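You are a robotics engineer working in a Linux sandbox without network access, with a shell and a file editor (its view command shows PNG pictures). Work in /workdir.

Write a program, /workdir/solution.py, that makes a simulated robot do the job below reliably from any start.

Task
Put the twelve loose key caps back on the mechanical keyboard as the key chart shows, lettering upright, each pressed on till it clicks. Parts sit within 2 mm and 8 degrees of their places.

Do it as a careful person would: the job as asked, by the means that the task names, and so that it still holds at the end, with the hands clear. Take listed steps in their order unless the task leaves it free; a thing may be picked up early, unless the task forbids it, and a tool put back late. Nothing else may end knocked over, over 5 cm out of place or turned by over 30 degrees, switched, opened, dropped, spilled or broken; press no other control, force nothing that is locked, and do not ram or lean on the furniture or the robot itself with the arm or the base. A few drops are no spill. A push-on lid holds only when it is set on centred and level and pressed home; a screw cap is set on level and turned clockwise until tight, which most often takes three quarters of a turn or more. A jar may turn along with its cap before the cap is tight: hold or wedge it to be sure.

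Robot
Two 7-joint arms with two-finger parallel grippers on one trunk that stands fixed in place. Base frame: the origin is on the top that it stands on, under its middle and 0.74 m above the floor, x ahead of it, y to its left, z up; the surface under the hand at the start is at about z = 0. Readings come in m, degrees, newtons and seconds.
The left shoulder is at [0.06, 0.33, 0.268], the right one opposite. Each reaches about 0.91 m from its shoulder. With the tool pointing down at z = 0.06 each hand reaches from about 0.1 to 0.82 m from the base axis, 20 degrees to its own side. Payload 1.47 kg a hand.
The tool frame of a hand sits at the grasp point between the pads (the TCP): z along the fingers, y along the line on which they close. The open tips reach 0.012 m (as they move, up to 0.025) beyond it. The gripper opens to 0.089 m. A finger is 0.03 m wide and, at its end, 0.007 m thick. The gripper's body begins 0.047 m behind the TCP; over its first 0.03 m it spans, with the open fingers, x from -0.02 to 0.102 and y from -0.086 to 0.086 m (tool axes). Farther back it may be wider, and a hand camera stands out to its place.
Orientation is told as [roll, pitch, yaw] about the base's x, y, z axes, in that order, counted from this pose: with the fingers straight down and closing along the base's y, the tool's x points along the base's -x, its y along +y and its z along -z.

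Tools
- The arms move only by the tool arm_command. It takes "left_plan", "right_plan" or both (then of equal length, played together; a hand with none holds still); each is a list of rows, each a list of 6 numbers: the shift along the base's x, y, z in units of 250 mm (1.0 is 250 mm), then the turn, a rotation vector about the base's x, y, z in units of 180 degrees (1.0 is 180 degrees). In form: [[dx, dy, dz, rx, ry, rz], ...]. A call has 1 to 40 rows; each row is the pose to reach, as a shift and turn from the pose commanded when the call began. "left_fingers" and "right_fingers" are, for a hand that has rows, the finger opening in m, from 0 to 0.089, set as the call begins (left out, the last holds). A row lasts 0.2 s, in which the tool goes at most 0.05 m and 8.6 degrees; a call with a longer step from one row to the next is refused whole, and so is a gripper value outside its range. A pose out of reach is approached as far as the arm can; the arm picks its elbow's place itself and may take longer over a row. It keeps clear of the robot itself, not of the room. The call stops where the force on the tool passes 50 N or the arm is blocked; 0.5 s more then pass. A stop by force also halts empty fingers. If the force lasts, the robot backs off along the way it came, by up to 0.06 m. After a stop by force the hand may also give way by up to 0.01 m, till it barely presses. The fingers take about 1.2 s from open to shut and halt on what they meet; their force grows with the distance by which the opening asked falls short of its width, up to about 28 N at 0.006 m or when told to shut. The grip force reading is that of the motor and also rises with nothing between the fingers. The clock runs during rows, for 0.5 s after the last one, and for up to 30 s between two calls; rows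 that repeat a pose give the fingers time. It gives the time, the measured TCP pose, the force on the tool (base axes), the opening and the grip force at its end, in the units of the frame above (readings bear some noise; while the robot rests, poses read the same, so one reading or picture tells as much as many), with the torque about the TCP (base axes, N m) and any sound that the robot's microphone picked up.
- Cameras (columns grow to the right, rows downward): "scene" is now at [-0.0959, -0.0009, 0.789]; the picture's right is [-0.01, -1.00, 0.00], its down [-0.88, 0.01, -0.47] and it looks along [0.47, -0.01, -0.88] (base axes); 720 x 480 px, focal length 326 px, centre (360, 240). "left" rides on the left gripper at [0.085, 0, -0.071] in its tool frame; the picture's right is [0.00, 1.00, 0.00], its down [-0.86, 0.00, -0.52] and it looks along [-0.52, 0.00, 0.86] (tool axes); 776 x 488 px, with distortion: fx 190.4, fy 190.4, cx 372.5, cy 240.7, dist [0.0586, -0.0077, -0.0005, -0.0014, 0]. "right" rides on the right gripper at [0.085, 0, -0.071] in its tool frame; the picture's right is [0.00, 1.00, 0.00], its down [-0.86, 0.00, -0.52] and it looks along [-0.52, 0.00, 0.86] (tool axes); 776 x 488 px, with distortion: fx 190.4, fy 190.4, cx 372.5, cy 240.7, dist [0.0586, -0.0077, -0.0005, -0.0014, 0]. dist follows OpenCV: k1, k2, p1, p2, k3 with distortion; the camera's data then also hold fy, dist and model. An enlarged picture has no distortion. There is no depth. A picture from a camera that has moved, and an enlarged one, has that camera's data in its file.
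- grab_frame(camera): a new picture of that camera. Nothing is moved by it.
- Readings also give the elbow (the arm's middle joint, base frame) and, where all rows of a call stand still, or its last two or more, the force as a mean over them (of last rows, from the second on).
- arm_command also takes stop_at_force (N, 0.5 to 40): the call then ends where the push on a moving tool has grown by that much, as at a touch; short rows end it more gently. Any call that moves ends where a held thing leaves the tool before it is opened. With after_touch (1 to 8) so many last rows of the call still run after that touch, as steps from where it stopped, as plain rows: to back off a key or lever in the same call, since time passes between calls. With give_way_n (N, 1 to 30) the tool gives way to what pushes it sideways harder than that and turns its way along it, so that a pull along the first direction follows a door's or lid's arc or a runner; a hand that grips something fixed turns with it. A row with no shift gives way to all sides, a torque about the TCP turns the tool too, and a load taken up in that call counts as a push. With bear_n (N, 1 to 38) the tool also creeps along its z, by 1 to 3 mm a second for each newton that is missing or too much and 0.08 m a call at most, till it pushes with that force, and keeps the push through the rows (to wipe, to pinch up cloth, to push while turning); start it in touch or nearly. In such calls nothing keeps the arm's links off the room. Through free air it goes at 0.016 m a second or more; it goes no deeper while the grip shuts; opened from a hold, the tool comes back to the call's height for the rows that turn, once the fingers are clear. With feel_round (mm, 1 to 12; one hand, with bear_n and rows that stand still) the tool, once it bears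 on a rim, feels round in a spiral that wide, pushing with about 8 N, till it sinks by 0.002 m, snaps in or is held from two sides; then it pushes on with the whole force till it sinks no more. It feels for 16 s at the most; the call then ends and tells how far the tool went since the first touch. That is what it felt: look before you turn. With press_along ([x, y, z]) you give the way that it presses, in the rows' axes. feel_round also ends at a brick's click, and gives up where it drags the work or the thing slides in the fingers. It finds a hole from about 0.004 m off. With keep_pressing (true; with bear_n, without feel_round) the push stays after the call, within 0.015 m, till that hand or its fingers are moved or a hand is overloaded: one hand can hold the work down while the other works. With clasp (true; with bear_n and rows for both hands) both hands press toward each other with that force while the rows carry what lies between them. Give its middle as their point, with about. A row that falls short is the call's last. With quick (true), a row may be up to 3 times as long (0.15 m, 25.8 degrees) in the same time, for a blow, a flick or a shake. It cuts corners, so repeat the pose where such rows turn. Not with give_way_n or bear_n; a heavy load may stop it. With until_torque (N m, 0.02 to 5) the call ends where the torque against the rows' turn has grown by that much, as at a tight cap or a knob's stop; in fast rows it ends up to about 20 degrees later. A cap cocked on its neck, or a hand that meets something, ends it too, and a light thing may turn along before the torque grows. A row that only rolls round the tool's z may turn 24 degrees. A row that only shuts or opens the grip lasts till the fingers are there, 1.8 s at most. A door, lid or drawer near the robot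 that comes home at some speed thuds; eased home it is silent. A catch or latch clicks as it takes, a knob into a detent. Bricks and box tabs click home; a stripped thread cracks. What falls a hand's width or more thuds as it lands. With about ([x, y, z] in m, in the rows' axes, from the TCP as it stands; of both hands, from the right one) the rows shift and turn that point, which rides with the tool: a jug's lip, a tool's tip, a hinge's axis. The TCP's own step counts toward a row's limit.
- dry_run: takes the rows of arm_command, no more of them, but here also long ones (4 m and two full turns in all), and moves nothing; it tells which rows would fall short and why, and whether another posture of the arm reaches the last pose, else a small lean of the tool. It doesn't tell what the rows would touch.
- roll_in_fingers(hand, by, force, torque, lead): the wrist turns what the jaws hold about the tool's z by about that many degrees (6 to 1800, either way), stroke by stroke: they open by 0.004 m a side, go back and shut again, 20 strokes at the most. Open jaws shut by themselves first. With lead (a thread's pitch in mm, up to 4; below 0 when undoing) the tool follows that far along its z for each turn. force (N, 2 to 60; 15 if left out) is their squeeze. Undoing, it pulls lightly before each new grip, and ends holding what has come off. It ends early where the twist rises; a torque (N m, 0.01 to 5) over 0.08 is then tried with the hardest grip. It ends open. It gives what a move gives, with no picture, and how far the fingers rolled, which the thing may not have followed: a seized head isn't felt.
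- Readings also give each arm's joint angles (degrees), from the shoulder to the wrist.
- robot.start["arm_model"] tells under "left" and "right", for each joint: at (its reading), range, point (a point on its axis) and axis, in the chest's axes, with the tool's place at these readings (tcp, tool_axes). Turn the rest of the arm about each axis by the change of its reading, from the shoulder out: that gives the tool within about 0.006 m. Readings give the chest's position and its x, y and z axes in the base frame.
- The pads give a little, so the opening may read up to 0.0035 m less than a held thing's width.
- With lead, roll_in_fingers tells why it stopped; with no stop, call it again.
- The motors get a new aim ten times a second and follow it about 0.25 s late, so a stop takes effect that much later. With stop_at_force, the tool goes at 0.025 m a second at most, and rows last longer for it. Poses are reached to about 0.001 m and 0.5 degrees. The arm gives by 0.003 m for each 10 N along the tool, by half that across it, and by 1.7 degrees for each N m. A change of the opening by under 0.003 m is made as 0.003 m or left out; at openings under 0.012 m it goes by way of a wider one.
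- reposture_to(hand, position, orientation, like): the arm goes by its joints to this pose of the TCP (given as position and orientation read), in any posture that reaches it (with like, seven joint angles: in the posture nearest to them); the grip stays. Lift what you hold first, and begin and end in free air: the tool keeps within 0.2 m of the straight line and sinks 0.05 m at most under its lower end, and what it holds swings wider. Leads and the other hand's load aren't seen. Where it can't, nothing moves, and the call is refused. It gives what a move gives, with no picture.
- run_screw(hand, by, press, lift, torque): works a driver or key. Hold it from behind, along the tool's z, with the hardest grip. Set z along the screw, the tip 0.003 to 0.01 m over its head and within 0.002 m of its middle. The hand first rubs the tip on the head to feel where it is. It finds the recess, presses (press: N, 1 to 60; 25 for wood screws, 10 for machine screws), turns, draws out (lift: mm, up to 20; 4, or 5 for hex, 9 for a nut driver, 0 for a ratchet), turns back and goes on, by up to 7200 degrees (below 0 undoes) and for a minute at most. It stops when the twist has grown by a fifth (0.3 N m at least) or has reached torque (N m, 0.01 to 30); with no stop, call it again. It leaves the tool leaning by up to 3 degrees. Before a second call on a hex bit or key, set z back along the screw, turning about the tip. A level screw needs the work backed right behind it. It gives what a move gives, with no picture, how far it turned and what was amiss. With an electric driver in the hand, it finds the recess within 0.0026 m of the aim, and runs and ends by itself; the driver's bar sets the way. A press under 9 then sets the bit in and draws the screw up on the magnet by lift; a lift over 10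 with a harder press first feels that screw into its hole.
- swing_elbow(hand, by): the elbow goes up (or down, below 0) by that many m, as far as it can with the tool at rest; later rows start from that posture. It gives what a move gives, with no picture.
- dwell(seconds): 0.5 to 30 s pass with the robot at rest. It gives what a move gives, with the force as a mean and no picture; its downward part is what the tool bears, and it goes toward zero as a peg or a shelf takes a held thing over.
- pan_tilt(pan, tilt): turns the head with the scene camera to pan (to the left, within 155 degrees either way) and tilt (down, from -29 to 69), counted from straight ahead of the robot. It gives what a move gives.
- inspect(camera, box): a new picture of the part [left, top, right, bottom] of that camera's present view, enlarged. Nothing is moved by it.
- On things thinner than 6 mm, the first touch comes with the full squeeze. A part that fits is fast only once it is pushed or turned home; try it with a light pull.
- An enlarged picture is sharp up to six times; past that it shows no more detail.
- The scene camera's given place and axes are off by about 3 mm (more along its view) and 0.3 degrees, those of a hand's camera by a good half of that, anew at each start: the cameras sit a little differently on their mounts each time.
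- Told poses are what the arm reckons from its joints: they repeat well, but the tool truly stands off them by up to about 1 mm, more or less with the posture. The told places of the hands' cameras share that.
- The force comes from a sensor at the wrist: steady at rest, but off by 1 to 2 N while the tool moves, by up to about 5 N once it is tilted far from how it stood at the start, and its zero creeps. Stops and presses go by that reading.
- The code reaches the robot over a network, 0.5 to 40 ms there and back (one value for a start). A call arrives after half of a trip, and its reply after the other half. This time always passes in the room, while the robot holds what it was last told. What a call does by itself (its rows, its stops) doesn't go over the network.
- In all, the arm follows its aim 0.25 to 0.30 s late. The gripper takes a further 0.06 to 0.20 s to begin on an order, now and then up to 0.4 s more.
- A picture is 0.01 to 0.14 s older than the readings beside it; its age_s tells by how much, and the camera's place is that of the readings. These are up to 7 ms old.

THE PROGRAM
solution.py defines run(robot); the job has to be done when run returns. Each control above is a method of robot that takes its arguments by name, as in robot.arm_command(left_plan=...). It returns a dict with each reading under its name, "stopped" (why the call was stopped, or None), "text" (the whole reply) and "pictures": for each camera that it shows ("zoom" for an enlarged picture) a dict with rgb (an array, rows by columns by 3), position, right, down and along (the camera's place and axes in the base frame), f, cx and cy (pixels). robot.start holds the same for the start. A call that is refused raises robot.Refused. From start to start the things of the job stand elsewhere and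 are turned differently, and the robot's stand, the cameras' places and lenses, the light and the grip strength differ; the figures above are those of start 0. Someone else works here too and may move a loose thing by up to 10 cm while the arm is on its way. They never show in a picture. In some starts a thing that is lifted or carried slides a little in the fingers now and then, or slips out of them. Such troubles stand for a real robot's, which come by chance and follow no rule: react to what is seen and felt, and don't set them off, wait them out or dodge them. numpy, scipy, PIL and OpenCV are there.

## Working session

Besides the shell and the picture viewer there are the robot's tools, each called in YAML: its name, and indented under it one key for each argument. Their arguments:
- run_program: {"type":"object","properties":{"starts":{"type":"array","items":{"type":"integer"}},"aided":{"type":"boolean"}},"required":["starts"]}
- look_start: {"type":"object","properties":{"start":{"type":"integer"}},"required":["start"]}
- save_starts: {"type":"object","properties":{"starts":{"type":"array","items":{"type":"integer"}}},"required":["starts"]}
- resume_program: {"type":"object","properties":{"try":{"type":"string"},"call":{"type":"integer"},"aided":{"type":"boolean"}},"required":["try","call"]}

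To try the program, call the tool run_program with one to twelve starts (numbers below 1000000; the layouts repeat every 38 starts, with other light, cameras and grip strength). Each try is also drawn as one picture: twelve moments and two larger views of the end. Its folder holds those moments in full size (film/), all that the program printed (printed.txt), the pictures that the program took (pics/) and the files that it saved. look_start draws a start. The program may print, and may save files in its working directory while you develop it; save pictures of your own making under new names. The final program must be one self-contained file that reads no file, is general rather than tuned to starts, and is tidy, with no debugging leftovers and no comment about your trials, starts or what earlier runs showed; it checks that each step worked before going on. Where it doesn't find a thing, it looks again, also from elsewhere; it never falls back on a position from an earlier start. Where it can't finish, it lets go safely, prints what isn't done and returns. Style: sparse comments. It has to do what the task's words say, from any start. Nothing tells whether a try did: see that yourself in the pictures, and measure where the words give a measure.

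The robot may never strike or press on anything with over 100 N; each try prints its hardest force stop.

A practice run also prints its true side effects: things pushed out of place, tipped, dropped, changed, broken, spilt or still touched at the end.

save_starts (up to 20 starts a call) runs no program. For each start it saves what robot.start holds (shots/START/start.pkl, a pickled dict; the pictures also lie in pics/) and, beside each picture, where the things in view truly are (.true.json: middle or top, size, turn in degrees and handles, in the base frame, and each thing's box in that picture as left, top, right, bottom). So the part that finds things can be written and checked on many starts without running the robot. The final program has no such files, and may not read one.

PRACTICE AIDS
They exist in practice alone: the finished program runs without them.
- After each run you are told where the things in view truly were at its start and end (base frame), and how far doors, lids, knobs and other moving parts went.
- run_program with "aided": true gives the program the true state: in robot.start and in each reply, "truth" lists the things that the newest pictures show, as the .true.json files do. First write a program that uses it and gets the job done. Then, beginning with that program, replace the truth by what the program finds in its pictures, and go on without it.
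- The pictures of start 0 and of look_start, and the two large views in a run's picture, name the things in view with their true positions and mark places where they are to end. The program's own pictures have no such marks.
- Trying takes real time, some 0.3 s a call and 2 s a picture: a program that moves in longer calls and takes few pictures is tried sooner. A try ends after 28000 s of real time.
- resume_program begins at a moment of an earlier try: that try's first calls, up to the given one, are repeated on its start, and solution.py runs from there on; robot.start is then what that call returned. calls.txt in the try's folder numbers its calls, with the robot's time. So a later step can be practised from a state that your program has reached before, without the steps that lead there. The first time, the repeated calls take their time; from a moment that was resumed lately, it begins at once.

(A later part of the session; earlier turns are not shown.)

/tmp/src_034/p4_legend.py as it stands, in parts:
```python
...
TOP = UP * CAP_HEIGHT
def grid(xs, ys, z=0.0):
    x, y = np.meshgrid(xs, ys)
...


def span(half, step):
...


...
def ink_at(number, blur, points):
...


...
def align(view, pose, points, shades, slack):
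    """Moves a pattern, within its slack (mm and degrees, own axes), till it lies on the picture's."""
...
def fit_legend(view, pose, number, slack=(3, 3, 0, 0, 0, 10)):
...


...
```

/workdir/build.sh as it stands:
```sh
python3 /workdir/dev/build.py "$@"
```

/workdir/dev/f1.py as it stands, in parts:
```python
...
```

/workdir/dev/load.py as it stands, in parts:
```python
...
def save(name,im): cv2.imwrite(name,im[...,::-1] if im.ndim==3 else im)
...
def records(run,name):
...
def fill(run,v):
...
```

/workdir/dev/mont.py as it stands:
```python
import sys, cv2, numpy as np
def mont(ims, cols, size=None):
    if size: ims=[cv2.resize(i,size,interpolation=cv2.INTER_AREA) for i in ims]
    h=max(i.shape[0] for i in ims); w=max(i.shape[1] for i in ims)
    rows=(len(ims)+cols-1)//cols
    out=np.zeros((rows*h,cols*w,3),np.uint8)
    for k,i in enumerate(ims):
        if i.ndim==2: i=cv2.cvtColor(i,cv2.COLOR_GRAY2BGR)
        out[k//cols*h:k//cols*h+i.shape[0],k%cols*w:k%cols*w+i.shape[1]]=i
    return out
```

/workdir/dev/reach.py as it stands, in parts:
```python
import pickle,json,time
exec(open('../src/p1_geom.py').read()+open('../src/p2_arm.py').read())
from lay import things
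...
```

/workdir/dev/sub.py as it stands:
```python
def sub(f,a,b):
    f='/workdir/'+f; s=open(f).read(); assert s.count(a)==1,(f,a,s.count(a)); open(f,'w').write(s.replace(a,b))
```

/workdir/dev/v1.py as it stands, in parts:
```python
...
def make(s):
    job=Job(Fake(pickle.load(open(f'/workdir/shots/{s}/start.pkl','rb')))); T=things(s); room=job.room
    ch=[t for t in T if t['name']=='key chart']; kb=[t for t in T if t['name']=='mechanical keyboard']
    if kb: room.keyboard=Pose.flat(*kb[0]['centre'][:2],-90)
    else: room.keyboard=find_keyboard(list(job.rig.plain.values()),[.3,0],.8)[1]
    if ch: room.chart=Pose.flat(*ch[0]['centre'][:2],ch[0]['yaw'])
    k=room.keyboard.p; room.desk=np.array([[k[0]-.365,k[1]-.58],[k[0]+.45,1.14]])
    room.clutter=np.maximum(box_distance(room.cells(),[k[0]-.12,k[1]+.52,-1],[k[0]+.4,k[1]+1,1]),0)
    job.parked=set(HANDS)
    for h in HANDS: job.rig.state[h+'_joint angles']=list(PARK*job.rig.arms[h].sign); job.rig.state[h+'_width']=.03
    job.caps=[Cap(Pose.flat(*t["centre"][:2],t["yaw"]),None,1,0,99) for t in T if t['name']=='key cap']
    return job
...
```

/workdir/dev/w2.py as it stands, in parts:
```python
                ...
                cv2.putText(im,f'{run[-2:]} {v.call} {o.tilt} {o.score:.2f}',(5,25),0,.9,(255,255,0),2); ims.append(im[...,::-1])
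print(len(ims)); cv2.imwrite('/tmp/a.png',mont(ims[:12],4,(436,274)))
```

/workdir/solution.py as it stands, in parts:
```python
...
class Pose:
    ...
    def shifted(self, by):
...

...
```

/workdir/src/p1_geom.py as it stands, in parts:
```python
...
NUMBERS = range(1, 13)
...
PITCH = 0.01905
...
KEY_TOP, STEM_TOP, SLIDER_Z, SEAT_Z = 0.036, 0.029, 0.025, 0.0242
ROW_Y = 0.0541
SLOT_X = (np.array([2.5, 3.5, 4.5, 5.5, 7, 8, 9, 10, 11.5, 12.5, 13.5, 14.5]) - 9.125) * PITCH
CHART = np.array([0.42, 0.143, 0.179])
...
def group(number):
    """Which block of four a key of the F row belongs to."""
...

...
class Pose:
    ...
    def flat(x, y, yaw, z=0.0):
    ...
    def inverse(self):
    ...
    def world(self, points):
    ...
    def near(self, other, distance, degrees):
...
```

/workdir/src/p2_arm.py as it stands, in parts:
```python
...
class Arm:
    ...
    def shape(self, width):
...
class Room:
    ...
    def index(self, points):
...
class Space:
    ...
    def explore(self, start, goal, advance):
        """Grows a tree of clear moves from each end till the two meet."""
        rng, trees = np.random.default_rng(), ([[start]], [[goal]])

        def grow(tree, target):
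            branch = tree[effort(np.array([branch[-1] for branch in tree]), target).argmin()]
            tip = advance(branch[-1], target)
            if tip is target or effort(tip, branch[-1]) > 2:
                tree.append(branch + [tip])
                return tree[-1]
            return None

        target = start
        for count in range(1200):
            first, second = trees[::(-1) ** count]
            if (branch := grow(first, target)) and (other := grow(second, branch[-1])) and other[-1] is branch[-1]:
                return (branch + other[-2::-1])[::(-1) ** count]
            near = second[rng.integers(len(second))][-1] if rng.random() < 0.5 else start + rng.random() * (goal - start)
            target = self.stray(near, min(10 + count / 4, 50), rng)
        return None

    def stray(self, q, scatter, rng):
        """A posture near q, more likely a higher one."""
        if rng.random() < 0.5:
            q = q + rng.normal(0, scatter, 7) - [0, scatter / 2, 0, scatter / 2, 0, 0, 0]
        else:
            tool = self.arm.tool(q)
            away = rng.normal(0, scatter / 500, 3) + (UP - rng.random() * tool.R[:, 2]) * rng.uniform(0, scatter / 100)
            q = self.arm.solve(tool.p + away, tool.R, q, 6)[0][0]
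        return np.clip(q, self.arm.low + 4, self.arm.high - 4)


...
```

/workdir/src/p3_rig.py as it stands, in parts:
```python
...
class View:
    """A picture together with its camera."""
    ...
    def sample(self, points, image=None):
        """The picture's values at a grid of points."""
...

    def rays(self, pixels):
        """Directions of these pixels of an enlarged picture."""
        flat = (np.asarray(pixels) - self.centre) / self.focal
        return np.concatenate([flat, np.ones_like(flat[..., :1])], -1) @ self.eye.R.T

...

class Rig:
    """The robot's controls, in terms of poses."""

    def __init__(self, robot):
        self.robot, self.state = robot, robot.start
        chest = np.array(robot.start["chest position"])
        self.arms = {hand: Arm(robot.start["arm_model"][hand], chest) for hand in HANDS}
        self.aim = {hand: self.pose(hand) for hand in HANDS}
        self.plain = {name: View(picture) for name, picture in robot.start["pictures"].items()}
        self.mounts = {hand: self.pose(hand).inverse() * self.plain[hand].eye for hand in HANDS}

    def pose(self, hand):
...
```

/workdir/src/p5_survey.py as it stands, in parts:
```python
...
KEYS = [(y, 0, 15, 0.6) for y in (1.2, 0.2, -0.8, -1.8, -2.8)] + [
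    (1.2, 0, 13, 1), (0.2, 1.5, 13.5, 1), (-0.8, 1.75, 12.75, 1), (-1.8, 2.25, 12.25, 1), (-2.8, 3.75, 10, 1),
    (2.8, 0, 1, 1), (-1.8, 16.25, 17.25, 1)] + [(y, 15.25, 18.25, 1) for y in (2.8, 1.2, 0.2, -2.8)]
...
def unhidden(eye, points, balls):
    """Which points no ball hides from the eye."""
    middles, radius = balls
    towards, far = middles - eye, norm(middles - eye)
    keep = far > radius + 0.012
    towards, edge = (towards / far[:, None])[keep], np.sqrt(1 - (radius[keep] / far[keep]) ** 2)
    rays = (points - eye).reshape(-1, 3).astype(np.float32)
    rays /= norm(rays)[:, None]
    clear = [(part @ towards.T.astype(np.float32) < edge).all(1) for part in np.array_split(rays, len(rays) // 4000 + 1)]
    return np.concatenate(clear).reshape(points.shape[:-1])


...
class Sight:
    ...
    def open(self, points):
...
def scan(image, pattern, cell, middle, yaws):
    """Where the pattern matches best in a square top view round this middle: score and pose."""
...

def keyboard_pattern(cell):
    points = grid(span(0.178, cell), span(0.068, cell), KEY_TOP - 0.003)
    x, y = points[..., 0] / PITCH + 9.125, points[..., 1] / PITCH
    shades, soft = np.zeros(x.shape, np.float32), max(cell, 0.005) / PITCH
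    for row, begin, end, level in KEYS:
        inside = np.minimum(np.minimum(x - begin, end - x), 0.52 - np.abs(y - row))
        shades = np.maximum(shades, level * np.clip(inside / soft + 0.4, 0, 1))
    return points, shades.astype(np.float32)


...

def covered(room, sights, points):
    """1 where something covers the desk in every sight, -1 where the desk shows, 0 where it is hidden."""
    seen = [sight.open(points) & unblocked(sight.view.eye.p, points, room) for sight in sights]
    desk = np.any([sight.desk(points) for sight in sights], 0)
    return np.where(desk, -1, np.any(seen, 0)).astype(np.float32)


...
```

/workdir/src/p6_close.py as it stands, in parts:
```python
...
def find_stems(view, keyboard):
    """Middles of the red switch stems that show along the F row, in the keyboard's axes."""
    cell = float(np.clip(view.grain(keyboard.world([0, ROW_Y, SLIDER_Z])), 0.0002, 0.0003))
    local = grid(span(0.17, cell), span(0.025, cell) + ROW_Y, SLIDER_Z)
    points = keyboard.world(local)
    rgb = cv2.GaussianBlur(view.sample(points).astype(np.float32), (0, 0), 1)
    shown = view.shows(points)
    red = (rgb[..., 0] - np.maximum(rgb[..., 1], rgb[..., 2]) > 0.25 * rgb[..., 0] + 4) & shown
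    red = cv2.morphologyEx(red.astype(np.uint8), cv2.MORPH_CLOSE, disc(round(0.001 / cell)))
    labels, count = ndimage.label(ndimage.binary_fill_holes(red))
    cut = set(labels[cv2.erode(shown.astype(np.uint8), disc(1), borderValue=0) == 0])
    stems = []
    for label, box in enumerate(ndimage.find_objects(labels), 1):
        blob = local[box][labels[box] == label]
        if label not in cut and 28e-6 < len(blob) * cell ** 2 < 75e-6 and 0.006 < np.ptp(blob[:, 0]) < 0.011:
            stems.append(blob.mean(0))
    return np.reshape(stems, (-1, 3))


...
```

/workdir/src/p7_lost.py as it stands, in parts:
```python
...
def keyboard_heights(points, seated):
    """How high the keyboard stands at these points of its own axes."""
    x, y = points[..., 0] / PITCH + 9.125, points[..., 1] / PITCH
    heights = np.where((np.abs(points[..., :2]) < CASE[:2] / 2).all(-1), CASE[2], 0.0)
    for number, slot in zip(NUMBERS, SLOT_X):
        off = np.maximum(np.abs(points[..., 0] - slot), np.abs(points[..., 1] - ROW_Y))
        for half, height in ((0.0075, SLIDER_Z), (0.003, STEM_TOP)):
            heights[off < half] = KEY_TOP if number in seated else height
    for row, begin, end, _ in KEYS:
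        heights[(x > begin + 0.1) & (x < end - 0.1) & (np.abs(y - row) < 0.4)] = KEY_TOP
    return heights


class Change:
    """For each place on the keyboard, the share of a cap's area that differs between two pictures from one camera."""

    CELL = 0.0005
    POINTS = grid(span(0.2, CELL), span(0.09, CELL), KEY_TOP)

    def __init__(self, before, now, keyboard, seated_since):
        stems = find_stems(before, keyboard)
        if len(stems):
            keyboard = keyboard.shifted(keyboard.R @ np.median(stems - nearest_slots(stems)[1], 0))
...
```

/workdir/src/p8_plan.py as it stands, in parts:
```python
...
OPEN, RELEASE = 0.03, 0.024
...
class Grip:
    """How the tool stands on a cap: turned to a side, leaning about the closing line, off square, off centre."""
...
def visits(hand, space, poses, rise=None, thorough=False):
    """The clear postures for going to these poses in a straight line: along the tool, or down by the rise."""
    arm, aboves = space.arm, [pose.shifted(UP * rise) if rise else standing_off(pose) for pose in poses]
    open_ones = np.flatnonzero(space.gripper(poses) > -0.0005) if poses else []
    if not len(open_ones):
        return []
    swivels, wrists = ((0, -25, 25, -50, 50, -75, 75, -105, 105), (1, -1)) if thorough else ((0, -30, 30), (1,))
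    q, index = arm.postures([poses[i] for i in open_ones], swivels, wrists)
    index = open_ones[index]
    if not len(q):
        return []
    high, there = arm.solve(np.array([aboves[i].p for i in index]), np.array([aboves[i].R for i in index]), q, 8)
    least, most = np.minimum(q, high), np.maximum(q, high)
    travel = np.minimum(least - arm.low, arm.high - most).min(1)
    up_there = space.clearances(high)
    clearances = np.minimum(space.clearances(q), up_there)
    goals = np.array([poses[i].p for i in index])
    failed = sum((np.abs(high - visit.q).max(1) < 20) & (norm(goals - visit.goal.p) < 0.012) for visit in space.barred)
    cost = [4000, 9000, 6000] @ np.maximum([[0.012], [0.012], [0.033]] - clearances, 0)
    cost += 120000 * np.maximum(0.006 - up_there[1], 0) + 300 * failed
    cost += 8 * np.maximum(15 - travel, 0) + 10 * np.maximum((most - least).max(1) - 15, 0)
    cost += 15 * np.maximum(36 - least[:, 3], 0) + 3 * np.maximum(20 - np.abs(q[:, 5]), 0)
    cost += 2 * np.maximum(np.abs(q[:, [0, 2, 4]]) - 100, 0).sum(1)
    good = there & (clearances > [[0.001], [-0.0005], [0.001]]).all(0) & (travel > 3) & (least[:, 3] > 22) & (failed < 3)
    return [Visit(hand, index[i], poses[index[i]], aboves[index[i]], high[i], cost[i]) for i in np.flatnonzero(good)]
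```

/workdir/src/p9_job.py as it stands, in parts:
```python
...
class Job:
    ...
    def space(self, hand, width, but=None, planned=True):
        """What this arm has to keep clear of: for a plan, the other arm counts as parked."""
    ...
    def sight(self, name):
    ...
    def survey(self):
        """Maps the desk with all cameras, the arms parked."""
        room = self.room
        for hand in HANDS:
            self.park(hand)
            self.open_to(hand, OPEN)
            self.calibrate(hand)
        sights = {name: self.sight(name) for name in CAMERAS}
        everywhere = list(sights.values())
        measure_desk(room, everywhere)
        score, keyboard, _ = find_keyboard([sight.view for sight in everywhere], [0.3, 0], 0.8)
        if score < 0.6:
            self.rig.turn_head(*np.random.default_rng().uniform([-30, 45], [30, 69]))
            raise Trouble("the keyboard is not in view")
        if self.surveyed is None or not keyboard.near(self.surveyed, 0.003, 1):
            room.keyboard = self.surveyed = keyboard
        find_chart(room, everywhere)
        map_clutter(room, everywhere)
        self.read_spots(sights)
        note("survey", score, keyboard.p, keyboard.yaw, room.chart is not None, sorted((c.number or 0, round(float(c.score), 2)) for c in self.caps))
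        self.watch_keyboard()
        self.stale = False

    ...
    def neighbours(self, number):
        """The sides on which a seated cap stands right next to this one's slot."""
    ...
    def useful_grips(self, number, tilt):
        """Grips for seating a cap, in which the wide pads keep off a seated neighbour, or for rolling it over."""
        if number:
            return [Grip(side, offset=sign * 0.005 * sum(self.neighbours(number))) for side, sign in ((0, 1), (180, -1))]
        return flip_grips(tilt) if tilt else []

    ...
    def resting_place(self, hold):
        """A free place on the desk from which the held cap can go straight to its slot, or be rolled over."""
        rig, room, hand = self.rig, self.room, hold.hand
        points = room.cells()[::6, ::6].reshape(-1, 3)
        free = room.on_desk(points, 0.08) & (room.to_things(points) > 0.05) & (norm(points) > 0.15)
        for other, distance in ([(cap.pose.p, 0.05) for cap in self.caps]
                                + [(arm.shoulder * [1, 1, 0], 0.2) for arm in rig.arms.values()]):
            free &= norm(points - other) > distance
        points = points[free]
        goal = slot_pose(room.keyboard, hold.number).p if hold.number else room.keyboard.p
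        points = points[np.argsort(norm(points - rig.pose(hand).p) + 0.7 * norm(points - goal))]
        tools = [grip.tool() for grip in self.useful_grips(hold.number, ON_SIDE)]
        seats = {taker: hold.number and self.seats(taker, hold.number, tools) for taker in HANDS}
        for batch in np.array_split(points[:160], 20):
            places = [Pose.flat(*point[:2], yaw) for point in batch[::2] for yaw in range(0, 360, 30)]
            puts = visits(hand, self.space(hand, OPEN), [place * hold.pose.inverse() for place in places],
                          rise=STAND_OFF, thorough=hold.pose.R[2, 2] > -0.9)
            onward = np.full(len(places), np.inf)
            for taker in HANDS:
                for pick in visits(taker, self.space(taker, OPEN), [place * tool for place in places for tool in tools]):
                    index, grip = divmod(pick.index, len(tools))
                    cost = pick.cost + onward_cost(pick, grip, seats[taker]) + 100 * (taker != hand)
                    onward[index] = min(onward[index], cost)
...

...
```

```bash
cd /workdir && cat > /tmp/e.py <<'EOF'
exec(open('dev/sub.py').read())
sub('src/p6_close.py','28e-6 < len(blob) * cell ** 2 < 75e-6 and 0.006 < np.ptp(blob[:, 0]) < 0.011','28e-6 < len(blob) * cell ** 2 < 90e-6 and 0.006 < np.ptp(blob[:, 0]) < 0.013')
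s=open('src/p5_survey.py').read()
a=s.index('def keyboard_pattern'); b=s.index('def covered')
s=s[:a]+'''def key_blocks(seated):
    middles = {number: SLOT_X[number - 1] / PITCH + 9.125 for number in seated}
    return KEYS + [(ROW_Y / PITCH, x - 0.5, x + 0.5, 0.6 if group(number) == 1 else 1) for number, x in middles.items()]


def keyboard_pattern(cell, seated):
    points = grid(span(0.178, cell), span(0.068, cell), KEY_TOP - 0.003)
    x, y = points[..., 0] / PITCH + 9.125, points[..., 1] / PITCH
    shades, soft = np.zeros(x.shape, np.float32), max(cell, 0.005) / PITCH
    for row, begin, end, level in key_blocks(seated):
        inside = np.minimum(np.minimum(x - begin, end - x), 0.52 - np.abs(y - row))
        shades = np.maximum(shades, level * np.clip(inside / soft + 0.4, 0, 1))
    return points, shades.astype(np.float32)


def find_keyboard(views, seated):
    """The keyboard's pose, as the mean over the views that agree with the best one; None if none shows it."""
    cell, middle, found = 0.006, [0.3, 0], []
    points = grid(span(0.8, cell) + middle[0], span(0.8, cell) + middle[1], KEY_TOP)
    grain = np.random.default_rng(0).normal(0, 6, points.shape[:2]).astype(np.float32)
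    for view in views:
        image = view.sample(points, cv2.GaussianBlur(view.gray, (0, 0), 1)) + grain
        _, guess = scan(image, keyboard_pattern(cell, seated)[1], cell, middle, range(0, 360, 5))
        found.append(align(view, guess, *keyboard_pattern(0.002, seated), (10, 10, 0, 0, 0, 4)))
    best, top = max(found, key=lambda match: match[1])
    note("  keyboard", *[f"{score:.2f} {(pose.p[:2] * 1000).round(1)} {pose.yaw:.1f}" for pose, score in found])
    if top < 0.6:
        return None
    offs = [best.inverse() * pose for pose, score in found if score > top - 0.15 and pose.near(best, 0.015, 3)]
    return best * Pose.flat(*np.mean([(*off.p[:2], off.yaw) for off in offs], 0))


'''+s[b:]
open('src/p5_survey.py','w').write(s)
sub('src/p7_lost.py','''    for number, slot in zip(NUMBERS, SLOT_X):
        off = np.maximum(np.abs(points[..., 0] - slot), np.abs(points[..., 1] - ROW_Y))
        for half, height in ((0.0075, SLIDER_Z), (0.003, STEM_TOP)):
            heights[off < half] = KEY_TOP if number in seated else height
    for row, begin, end, _ in KEYS:
''','''    off_stem = np.maximum(np.abs(points[..., :1] - SLOT_X).min(-1), np.abs(points[..., 1] - ROW_Y))
    heights[off_stem < 0.0075] = SLIDER_Z
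    heights[off_stem < 0.003] = STEM_TOP
    for row, begin, end, _ in key_blocks(seated):
''')
sub('src/p9_job.py','''        score, keyboard, _ = find_keyboard([sight.view for sight in everywhere], [0.3, 0], 0.8)
        if score < 0.6:''','''        keyboard = find_keyboard([sight.view for sight in everywhere], self.seated)
        if keyboard is None:''')
sub('src/p9_job.py','note("survey", score, keyboard.p','note("survey", keyboard.p')
EOF
python3 /tmp/e.py; cat > /tmp/k.py <<'EOF'
exec(open('/workdir/dev/load.py').read())
def note(*a): print(*a)
run='039_start2'; V=records(run,'views')
for lo,hi,seated in ((9,16,set()),(1019,1029,{2,3,7,9,10,6})):
    k=find_keyboard([fill(run,v) for v in V if lo<=v.call<=hi and v.focal[0]<400],seated); print(k.p,k.yaw)
EOF
python3 /tmp/k.py; python3 dev/f1.py | head -12; sed -n '1,29p;76,141p' src/p4_legend.py | cut -c1-140
```

```text
  keyboard 0.83 [230.    4.4] -89.8 0.77 [230.1   0.1] -89.7 0.84 [230.1  -1.6] -89.9
[0.2301 0.001  0.    ] -89.82400594728529
  keyboard 0.81 [229.4   4.7] -89.6 0.76 [228.9   0.2] -89.7 0.83 [229.6  -1.7] -89.9
[0.2293 0.0011 0.    ] -89.70744872856964
[0.107, 0.04, 0.019] 0 80 0.39
    832 (32, 0, 0.038) [107.  48.  38.] low 30.0
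    846 (45, 0, 0.038) [107.  28.  40.] low 29.4
    932 (32, 0, 0.029) [107.  48.  38.] low 30.0
    937 (18, 0, 0.038) [107.   30.   37.2] low 32.6
[-0.098, 0.041, 0.019] 0 44 0.39
    356 (18, 0, 0.038) [-98.   49.   29.3] low 24.6
    374 (32, 0, 0.038) [-98.  53.  31.] low 23.0
    431 (45, 0, 0.038) [-98.   55.   33.6] low 23.0
    456 (18, 0, 0.029) [-98.   49.   29.3] low 24.6
[-0.098, 0.04, 0.019] 12 80 0.44
    804 (32, 0, 0.038) [-98.   30.   37.5] low 29.6


# ---------------------------------------------------------------- reading the caps

# Outlines of the bold sans lettering, in hundredths of the type size.
GLYPHS = {
    "F": "57,69 7,69 7,0 21,0 21,25 56,25 56,36 21,36 21,58 57,58",
    "0": "25,70 18,68 13,65 8,58 4,43 4,26 7,13 13,4 23,-1 33,-1 43,4 49,14 52,29 52,42 49,56 45,63 40,67 35,69"
         " / 27,59 31,58 35,55 38,44 37,22 35,13 30,10 26,10 22,13 19,20 18,27 19,51 22,56",
    "1": "24,69 7,58 7,47 24,57 24,10 7,10 7,0 53,0 53,10 37,10 37,69",
    "2": "13,67 6,60 4,50 17,49 21,57 27,59 32,58 35,54 35,48 30,40 15,26 6,16 3,10 3,0 51,0 51,11 19,11 24,18"
         " 43,35 47,40 50,49 48,60 42,67 32,70 21,70",
    "3": "19,69 12,66 7,61 4,51 17,50 21,57 26,59 31,58 35,55 36,50 35,44 30,41 20,40 20,30 35,27 38,22 37,15"
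         " 34,12 28,10 21,12 16,20 2,19 7,7 15,1 25,-1 38,0 48,6 52,15 52,22 49,28 45,32 38,35 44,38 48,43 50,48"
         " 49,58 46,64 38,69 28,70",
    "4": "31,69 2,25 2,14 33,14 33,0 46,0 46,14 55,14 55,24 46,24 46,69 / 33,55 33,24 13,24",
    "5": "7,69 4,31 17,31 24,35 30,35 36,31 38,22 35,14 29,10 22,11 18,14 16,19 3,18 5,10 10,4 18,0 29,-1 39,1"
         " 46,6 51,13 53,24 51,33 45,41 38,45 26,46 18,42 19,58 48,58 48,69",
    "6": "24,70 15,66 7,56 4,44 4,25 7,12 13,4 20,0 33,-1 43,3 49,9 52,19 51,32 45,41 36,45 25,44 17,39 18,48"
         " 21,55 27,59 33,58 37,52 50,54 46,63 40,68 34,70"
         " / 26,34 34,32 38,25 38,19 36,14 33,11 29,10 22,13 18,21 19,29 22,33",
    "7": "4,69 4,58 38,58 22,32 15,11 14,0 28,0 32,22 40,39 51,58 51,69",
    "8": "20,69 10,64 5,56 5,49 10,39 15,36 9,32 5,27 3,21 3,13 7,6 15,1 23,-1 38,0 46,5 51,13 52,21 51,26 48,31"
         " 40,36 48,43 50,48 50,55 47,63 39,68 31,70 / 24,30 32,30 37,26 37,15 32,9 24,9 18,13 17,23 19,28"
         " / 26,60 32,59 36,54 36,45 34,42 29,40 22,42 19,47 20,56 22,59",
    "9": "30,70 19,69 11,65 7,60 4,50 4,42 6,35 9,30 13,26 19,24 27,24 38,29 36,17 30,10 23,10 17,17 5,15 6,10"
         " 11,4 15,1 22,-1 35,0 42,5 49,14 52,28 51,46 47,59 40,67"
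         " / 26,59 31,58 34,56 37,47 36,38 28,34 22,36 19,39 18,45 19,54 23,58",
}


@dataclass
class Reading:
    number: int
    pose: Pose
    score: float
    lead: float = 0.0


def align(view, pose, points, shades, slack):
    """Moves a pattern, within its slack (mm and degrees, own axes), till it lies on the picture's."""
    points = points.reshape(-1, 3)
    free = np.diag(np.array(slack, float))[np.nonzero(slack)]
    u, v = standardise(points[:, :2].T)
    shadows = np.linalg.qr(np.transpose([u ** i * v ** j for i in range(3) for j in range(4) if i + j < 4]))[0]

    def level(values):
        return standardise(values - shadows @ (values @ shadows))

    shades = level(shades.ravel())

    def moved(x):
        by = x @ free
        return pose * Pose(by[:3] / 1000, Rotation.from_rotvec(by[3:], degrees=True).as_matrix())

    def misfit(x):
        return np.r_[level(np.sqrt(view.shade(moved(x).world(points)))) - shades, 0.01 * x]

    def slope(x):
        return np.array([(misfit(x + d) - misfit(x - d)) / 0.04 for d in 0.02 * np.eye(len(x))]).T

    fit = least_squares(misfit, np.zeros(len(free)), slope, method="lm", xtol=1e-3, ftol=1e-3, max_nfev=30)
    return moved(fit.x), 1 - (fit.fun[:len(shades)] ** 2).sum() / 2


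def fit_legend(view, pose, number, slack=(3, 3, 0, 0, 0, 10)):
    grain = view.grain(pose.world(TOP))
    step = max(0.00015, 0.6 * grain)
    points = grid(span(0.0062, step), span(0.005, step) + 0.0006)
    top, score = align(view, pose.shifted(pose.R @ TOP), points, -ink_at(number, max(0.0001, 0.8 * grain), points), slack)
    return Reading(number, top.shifted(-top.R @ TOP), score)


def read_cap(view, guess, reach=0.005):
    """The legend that shows best in the plane of the guessed cap's top, within reach of its middle."""
    inside, yaws, bank = legend_bank()
    steps = span(reach + 0.0065, 0.0005)
    fine = (steps[:, None] + span(0.00017, 0.00017)).ravel()
    patch = cv2.resize(view.sample(guess.world(grid(fine, fine, CAP_HEIGHT)), view.gray), (len(steps),) * 2,
                       interpolation=cv2.INTER_AREA)
    ink = 1 - patch / (cv2.morphologyEx(patch, cv2.MORPH_CLOSE, disc(3)) + 3)
    windows = np.lib.stride_tricks.sliding_window_view(ink, inside.shape)[:, :, inside]
    scores = np.tensordot(bank, standardise(windows), (2, 2)) * np.minimum(windows.std(-1) / 0.06, 1)
    best = scores.reshape(len(NUMBERS), -1).max(1)
    readings = []
    for n in np.argsort(-best)[:4]:
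        if best[n] > max(0.5, best.max() - 0.12):
            k, row, column = np.unravel_index(scores[n].argmax(), scores[n].shape)
            x, y = steps[np.array([column, row]) + len(inside) // 2]
            readings.append(fit_legend(view, guess * Pose.flat(x, y, yaws[k]), NUMBERS[n]))
    readings.sort(key=lambda reading: -reading.score)
    if not readings or readings[0].score < 0.72:
        return None
    readings[0].lead = readings[0].score - readings[1].score if len(readings) > 1 else 0.1
    return readings[0]
```

```bash
cd /workdir && ls shots | wc -l && ls shots/3 shots/3/pics 2>/dev/null | head -20; cat > /tmp/k.py <<'EOF'
exec(open('/workdir/dev/load.py').read())
ims=[]
for n in sorted(int(os.path.basename(d)) for d in glob.glob('/workdir/shots/*')):
    st=pickle.load(open(f'/workdir/shots/{n}/start.pkl','rb')); best=None
    T=[x for f in glob.glob(f'/workdir/shots/{n}/**/*.true.json',recursive=True) for x in (lambda t:t['things'] if isinstance(t,dict) else t)(json.load(open(f))) if x['name']=='key chart']
    if not T: print('no chart',n); continue
    c=Pose.flat(*T[0]['centre'][:2],T[0]['yaw'])
    g=grid(span(.2,.001),span(.025,.001)[::-1]+.098); h=g[...,1].copy(); g[...,2]=h; g[...,1]=-(1-h/CHART[2])*CHART[1]/2
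    v=View(st['pictures']['scene']); im=v.sample(c.world(g)); cv2.putText(im,str(n),(2,14),0,.5,(255,0,0),1); ims.append(im)
while len(ims)%4: ims.append(ims[0]*0)
save('/tmp/a.png',np.vstack([np.hstack(ims[i:i+4]) for i in range(0,len(ims),4)]))
EOF
python3 /tmp/k.py
```

```text
38
shots/3:
pics
start.pkl

shots/3/pics:
000_left.json
000_left.png
000_left.true.json
000_right.json
000_right.png
000_right.true.json
000_scene.json
000_scene.png
000_scene.true.json
no chart 3
no chart 13
no chart 17
no chart 29
no chart 30
```

View /tmp/a.png

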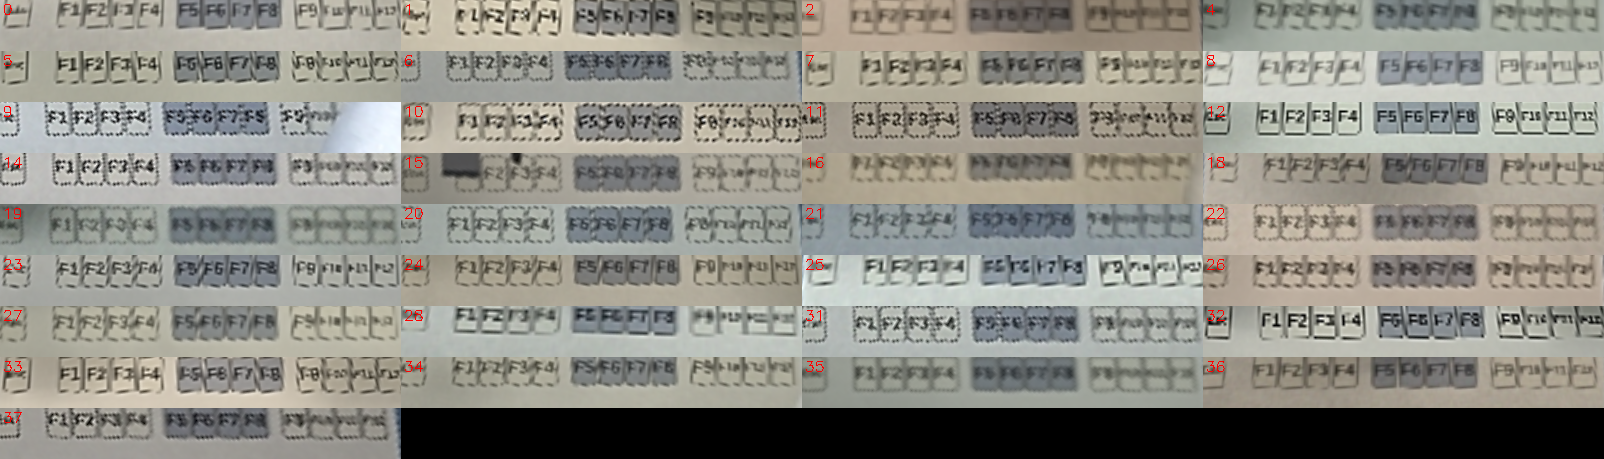

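```bash
cd /workdir && sh build.sh final && python3 -m pyflakes solution.py 2>&1 | head; awk 'length>120{print FILENAME": "FNR": "length}' solution.py; cat > dev/lint.py <<'EOF'
import ast,re,collections
s=open('/workdir/solution.py').read(); t=ast.parse(s)
words=collections.Counter(re.findall(r'[A-Za-z_]\w*',s))
for n in ast.walk(t):
    if isinstance(n,(ast.FunctionDef,ast.ClassDef)) and words[n.name]<2: print('unused def',n.name)
    if isinstance(n,ast.FunctionDef):
        st={x.id for x in ast.walk(n) if isinstance(x,ast.Name) and isinstance(x.ctx,ast.Store)}|{a.arg for a in n.args.args}
        ld={x.id for x in ast.walk(n) if isinstance(x,ast.Name) and isinstance(x.ctx,ast.Load)}
        for v in st-ld-{'_','self'}: print('unused var',n.name,v)
    if isinstance(n,ast.Attribute) and isinstance(n.ctx,ast.Store) and len(re.findall(r'\.'+n.attr+r'\b',s))<2: print('unused attr',n.attr)
for n in t.body:
    if isinstance(n,ast.Assign):
        for x in ast.walk(n.targets[0]):
            if isinstance(x,ast.Name) and words[x.id]<2: print('unused const',x.id)
import builtins
defined={n.name for n in ast.walk(t) if isinstance(n,(ast.FunctionDef,ast.ClassDef))}|{x.id for x in ast.walk(t) if isinstance(x,ast.Name) and isinstance(x.ctx,ast.Store)}|{a.arg for a in ast.walk(t) if isinstance(a,ast.arg)}|{(a.asname or a.name) for a in ast.walk(t) if isinstance(a,ast.alias)}|{h.name for h in ast.walk(t) if isinstance(h,ast.ExceptHandler)}|set(dir(builtins))
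print('undefined',{x.id for x in ast.walk(t) if isinstance(x,ast.Name)}-defined)
EOF
python3 dev/lint.py; grep -n "#" solution.py | grep -v "# --" | cut -c1-160
```

```text
1875 lines
python3.13: No module named pyflakes
solution.py: 116: 122
solution.py: 450: 121
solution.py: 777: 122
solution.py: 836: 121
solution.py: 1281: 121
solution.py: 1506: 121
solution.py: 1711: 121
unused var find_stems count
unused def __mul__
unused def on_level
undefined set()
16:TIP = 0.025  # fingertips beyond the TCP at a cap's width
19:# Cap axes: x along the lettering, y toward its top, z up, origin in the middle of the rim.
22:UPRIGHT, ON_SIDE, INVERTED = 0, 101, 180  # the tilts at which a cap rests
23:GRIP_HEIGHT = 0.0055  # fingertips above the rim
25:# Keyboard axes: x along the rows, y toward the F row, origin under its middle.
116:# Capsules (link, end, end, radius), from the shoulder, with the right arm stretched upward; the left is its mirror image.
145:# The arm's controller keeps the hands this far from the arms' feet and from the mast.
149:BEHIND = 0.45  # how far behind the robot an arm may swing
150:EFFORT = np.array([1.2, 1.2, 1, 1, 0.8, 0.8, 0.35])  # cost of a degree in each joint
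666:# Outlines of the bold sans lettering, in hundredths of the type size.
807:# Keys in pitches: row's middle, from, to, brightness.
962:# Outline of a finger in mm, y from its pad: end, end, outward.
1049:    pose: Pose  # on the desk, z up; a cap on its side has its top toward x
1052:    tilt: float = None  # None for a spot that may or may not be a cap
1164:    number: int  # None unless the cap is upright and was read
1165:    pose: Pose  # as the cap is to be set down, in the tool's axes
1167:    square: bool = False  # fit to be seated
1206:# Gripped with one of these and let go with the other, a cap is rolled by a quarter turn.
1289:ON_STEM = 0.0036  # a cap that stays higher than this over its seat has missed the stem
1290:EMPTY = 0.005  # shut fingers that stand closer than this hold nothing
1291:LIKELY = 0.43  # an outline that matches better than this is taken for a cap
```

```bash
cd /workdir && for n in 450 777 836 1281 1506 1711; do sed -n ${n}p solution.py; done; grep -n "\.rays(" solution.py; cat > /tmp/e.py <<'EOF'
exec(open('dev/sub.py').read())
sub('src/p2_arm.py','# Capsules (link, end, end, radius), from the shoulder, with the right arm stretched upward; the left is its mirror image.','# Capsules (link, end, end, radius) from the shoulder, with the right arm stretched upward; the left mirrors it.')
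sub('src/p2_arm.py','''            near = second[rng.integers(len(second))][-1] if rng.random() < 0.5 else start + rng.random() * (goal - start)
            target = self.stray(near, min(10 + count / 4, 50), rng)
''','''            near = second[rng.integers(len(second))][-1], start + rng.random() * (goal - start)
            target = self.wander(near[rng.integers(2)], min(10 + count / 4, 50), rng)
''')
sub('src/p2_arm.py','def stray(self, q','def wander(self, q')
sub('src/p4_legend.py','''    top, score = align(view, pose.shifted(pose.R @ TOP), points, -ink_at(number, max(0.0001, 0.8 * grain), points), slack)
''','''    shades = -ink_at(number, max(0.0001, 0.8 * grain), points)
    top, score = align(view, pose.shifted(pose.R @ TOP), points, shades, (3, 3, 0, 0, 0, 10))
''')
sub('src/p4_legend.py','def fit_legend(view, pose, number, slack=(3, 3, 0, 0, 0, 10)):','def fit_legend(view, pose, number):')
sub('src/p5_survey.py','''    clear = [(part @ towards.T.astype(np.float32) < edge).all(1) for part in np.array_split(rays, len(rays) // 4000 + 1)]
''','''    clear = [(part @ np.float32(towards.T) < edge).all(1) for part in np.array_split(rays, len(rays) // 4000 + 1)]
''')
sub('src/p6_close.py','''    labels, count = ndimage.label(''','''    labels, _ = ndimage.label(''')
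sub('src/p8_plan.py','''    good = there & (clearances > [[0.001], [-0.0005], [0.001]]).all(0) & (travel > 3) & (least[:, 3] > 22) & (failed < 3)
''','''    clear = (clearances > [[0.001], [-0.0005], [0.001]]).all(0)
    good = there & clear & (travel > 3) & (least[:, 3] > 22) & (failed < 3)
''')
sub('src/p9_job.py','''            return [Grip(side, offset=sign * 0.005 * sum(self.neighbours(number))) for side, sign in ((0, 1), (180, -1))]
''','''            offset = 0.005 * sum(self.neighbours(number))
            return [Grip(0, offset=offset), Grip(180, offset=-offset)]
''')
sub('src/p9_job.py','''                for pick in visits(taker, self.space(taker, OPEN), [place * tool for place in places for tool in tools]):
''','''                for pick in visits(taker, self.space(taker, OPEN), takes):
''')
sub('src/p9_job.py','''            onward = np.full(len(places), np.inf)
''','''            takes, onward = [place * tool for place in places for tool in tools], np.full(len(places), np.inf)
''')
s=open('src/p3_rig.py').read()
a=s.index('\n    def rays(self'); b=s.index('\n\nclass Rig')
s=s[:a]+s[b:]
open('src/p3_rig.py','w').write(s)
EOF
grep -n "fit_legend(" src/*.py; python3 /tmp/e.py; sh build.sh final; python3 dev/lint.py;  awk 'length>120{print FILENAME": "FNR": "length}' solution.py; sed -n 535,550p solution.py; sh build.sh
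```

```text
            near = second[rng.integers(len(second))][-1] if rng.random() < 0.5 else start + rng.random() * (goal - start)
    top, score = align(view, pose.shifted(pose.R @ TOP), points, -ink_at(number, max(0.0001, 0.8 * grain), points), slack)
    clear = [(part @ towards.T.astype(np.float32) < edge).all(1) for part in np.array_split(rays, len(rays) // 4000 + 1)]
    good = there & (clearances > [[0.001], [-0.0005], [0.001]]).all(0) & (travel > 3) & (least[:, 3] > 22) & (failed < 3)
            return [Grip(side, offset=sign * 0.005 * sum(self.neighbours(number))) for side, sign in ((0, 1), (180, -1))]
                for pick in visits(taker, self.space(taker, OPEN), [place * tool for place in places for tool in tools]):
538:        rays = self.rays(pixels)
src/p4_legend.py:112:def fit_legend(view, pose, number, slack=(3, 3, 0, 0, 0, 10)):
src/p4_legend.py:136:            readings.append(fit_legend(view, guess * Pose.flat(x, y, yaws[k]), NUMBERS[n]))
1869 lines
unused def __mul__
undefined set()

    def __init__(self, robot):
        self.robot, self.state = robot, robot.start
        chest = np.array(robot.start["chest position"])
        self.arms = {hand: Arm(robot.start["arm_model"][hand], chest) for hand in HANDS}
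        self.aim = {hand: self.pose(hand) for hand in HANDS}
        self.plain = {name: View(picture) for name, picture in robot.start["pictures"].items()}
        self.mounts = {hand: self.pose(hand).inverse() * self.plain[hand].eye for hand in HANDS}

    def pose(self, hand):
        R = Rotation.from_euler("xyz", self.state[hand + "_orientation"], degrees=True).as_matrix()
        return Pose(np.array(self.state[hand + "_position"], float), R @ TOOL_DOWN)

    def joints(self, hand):
        return np.array(self.state[hand + "_joint angles"], float)

2010 lines
```

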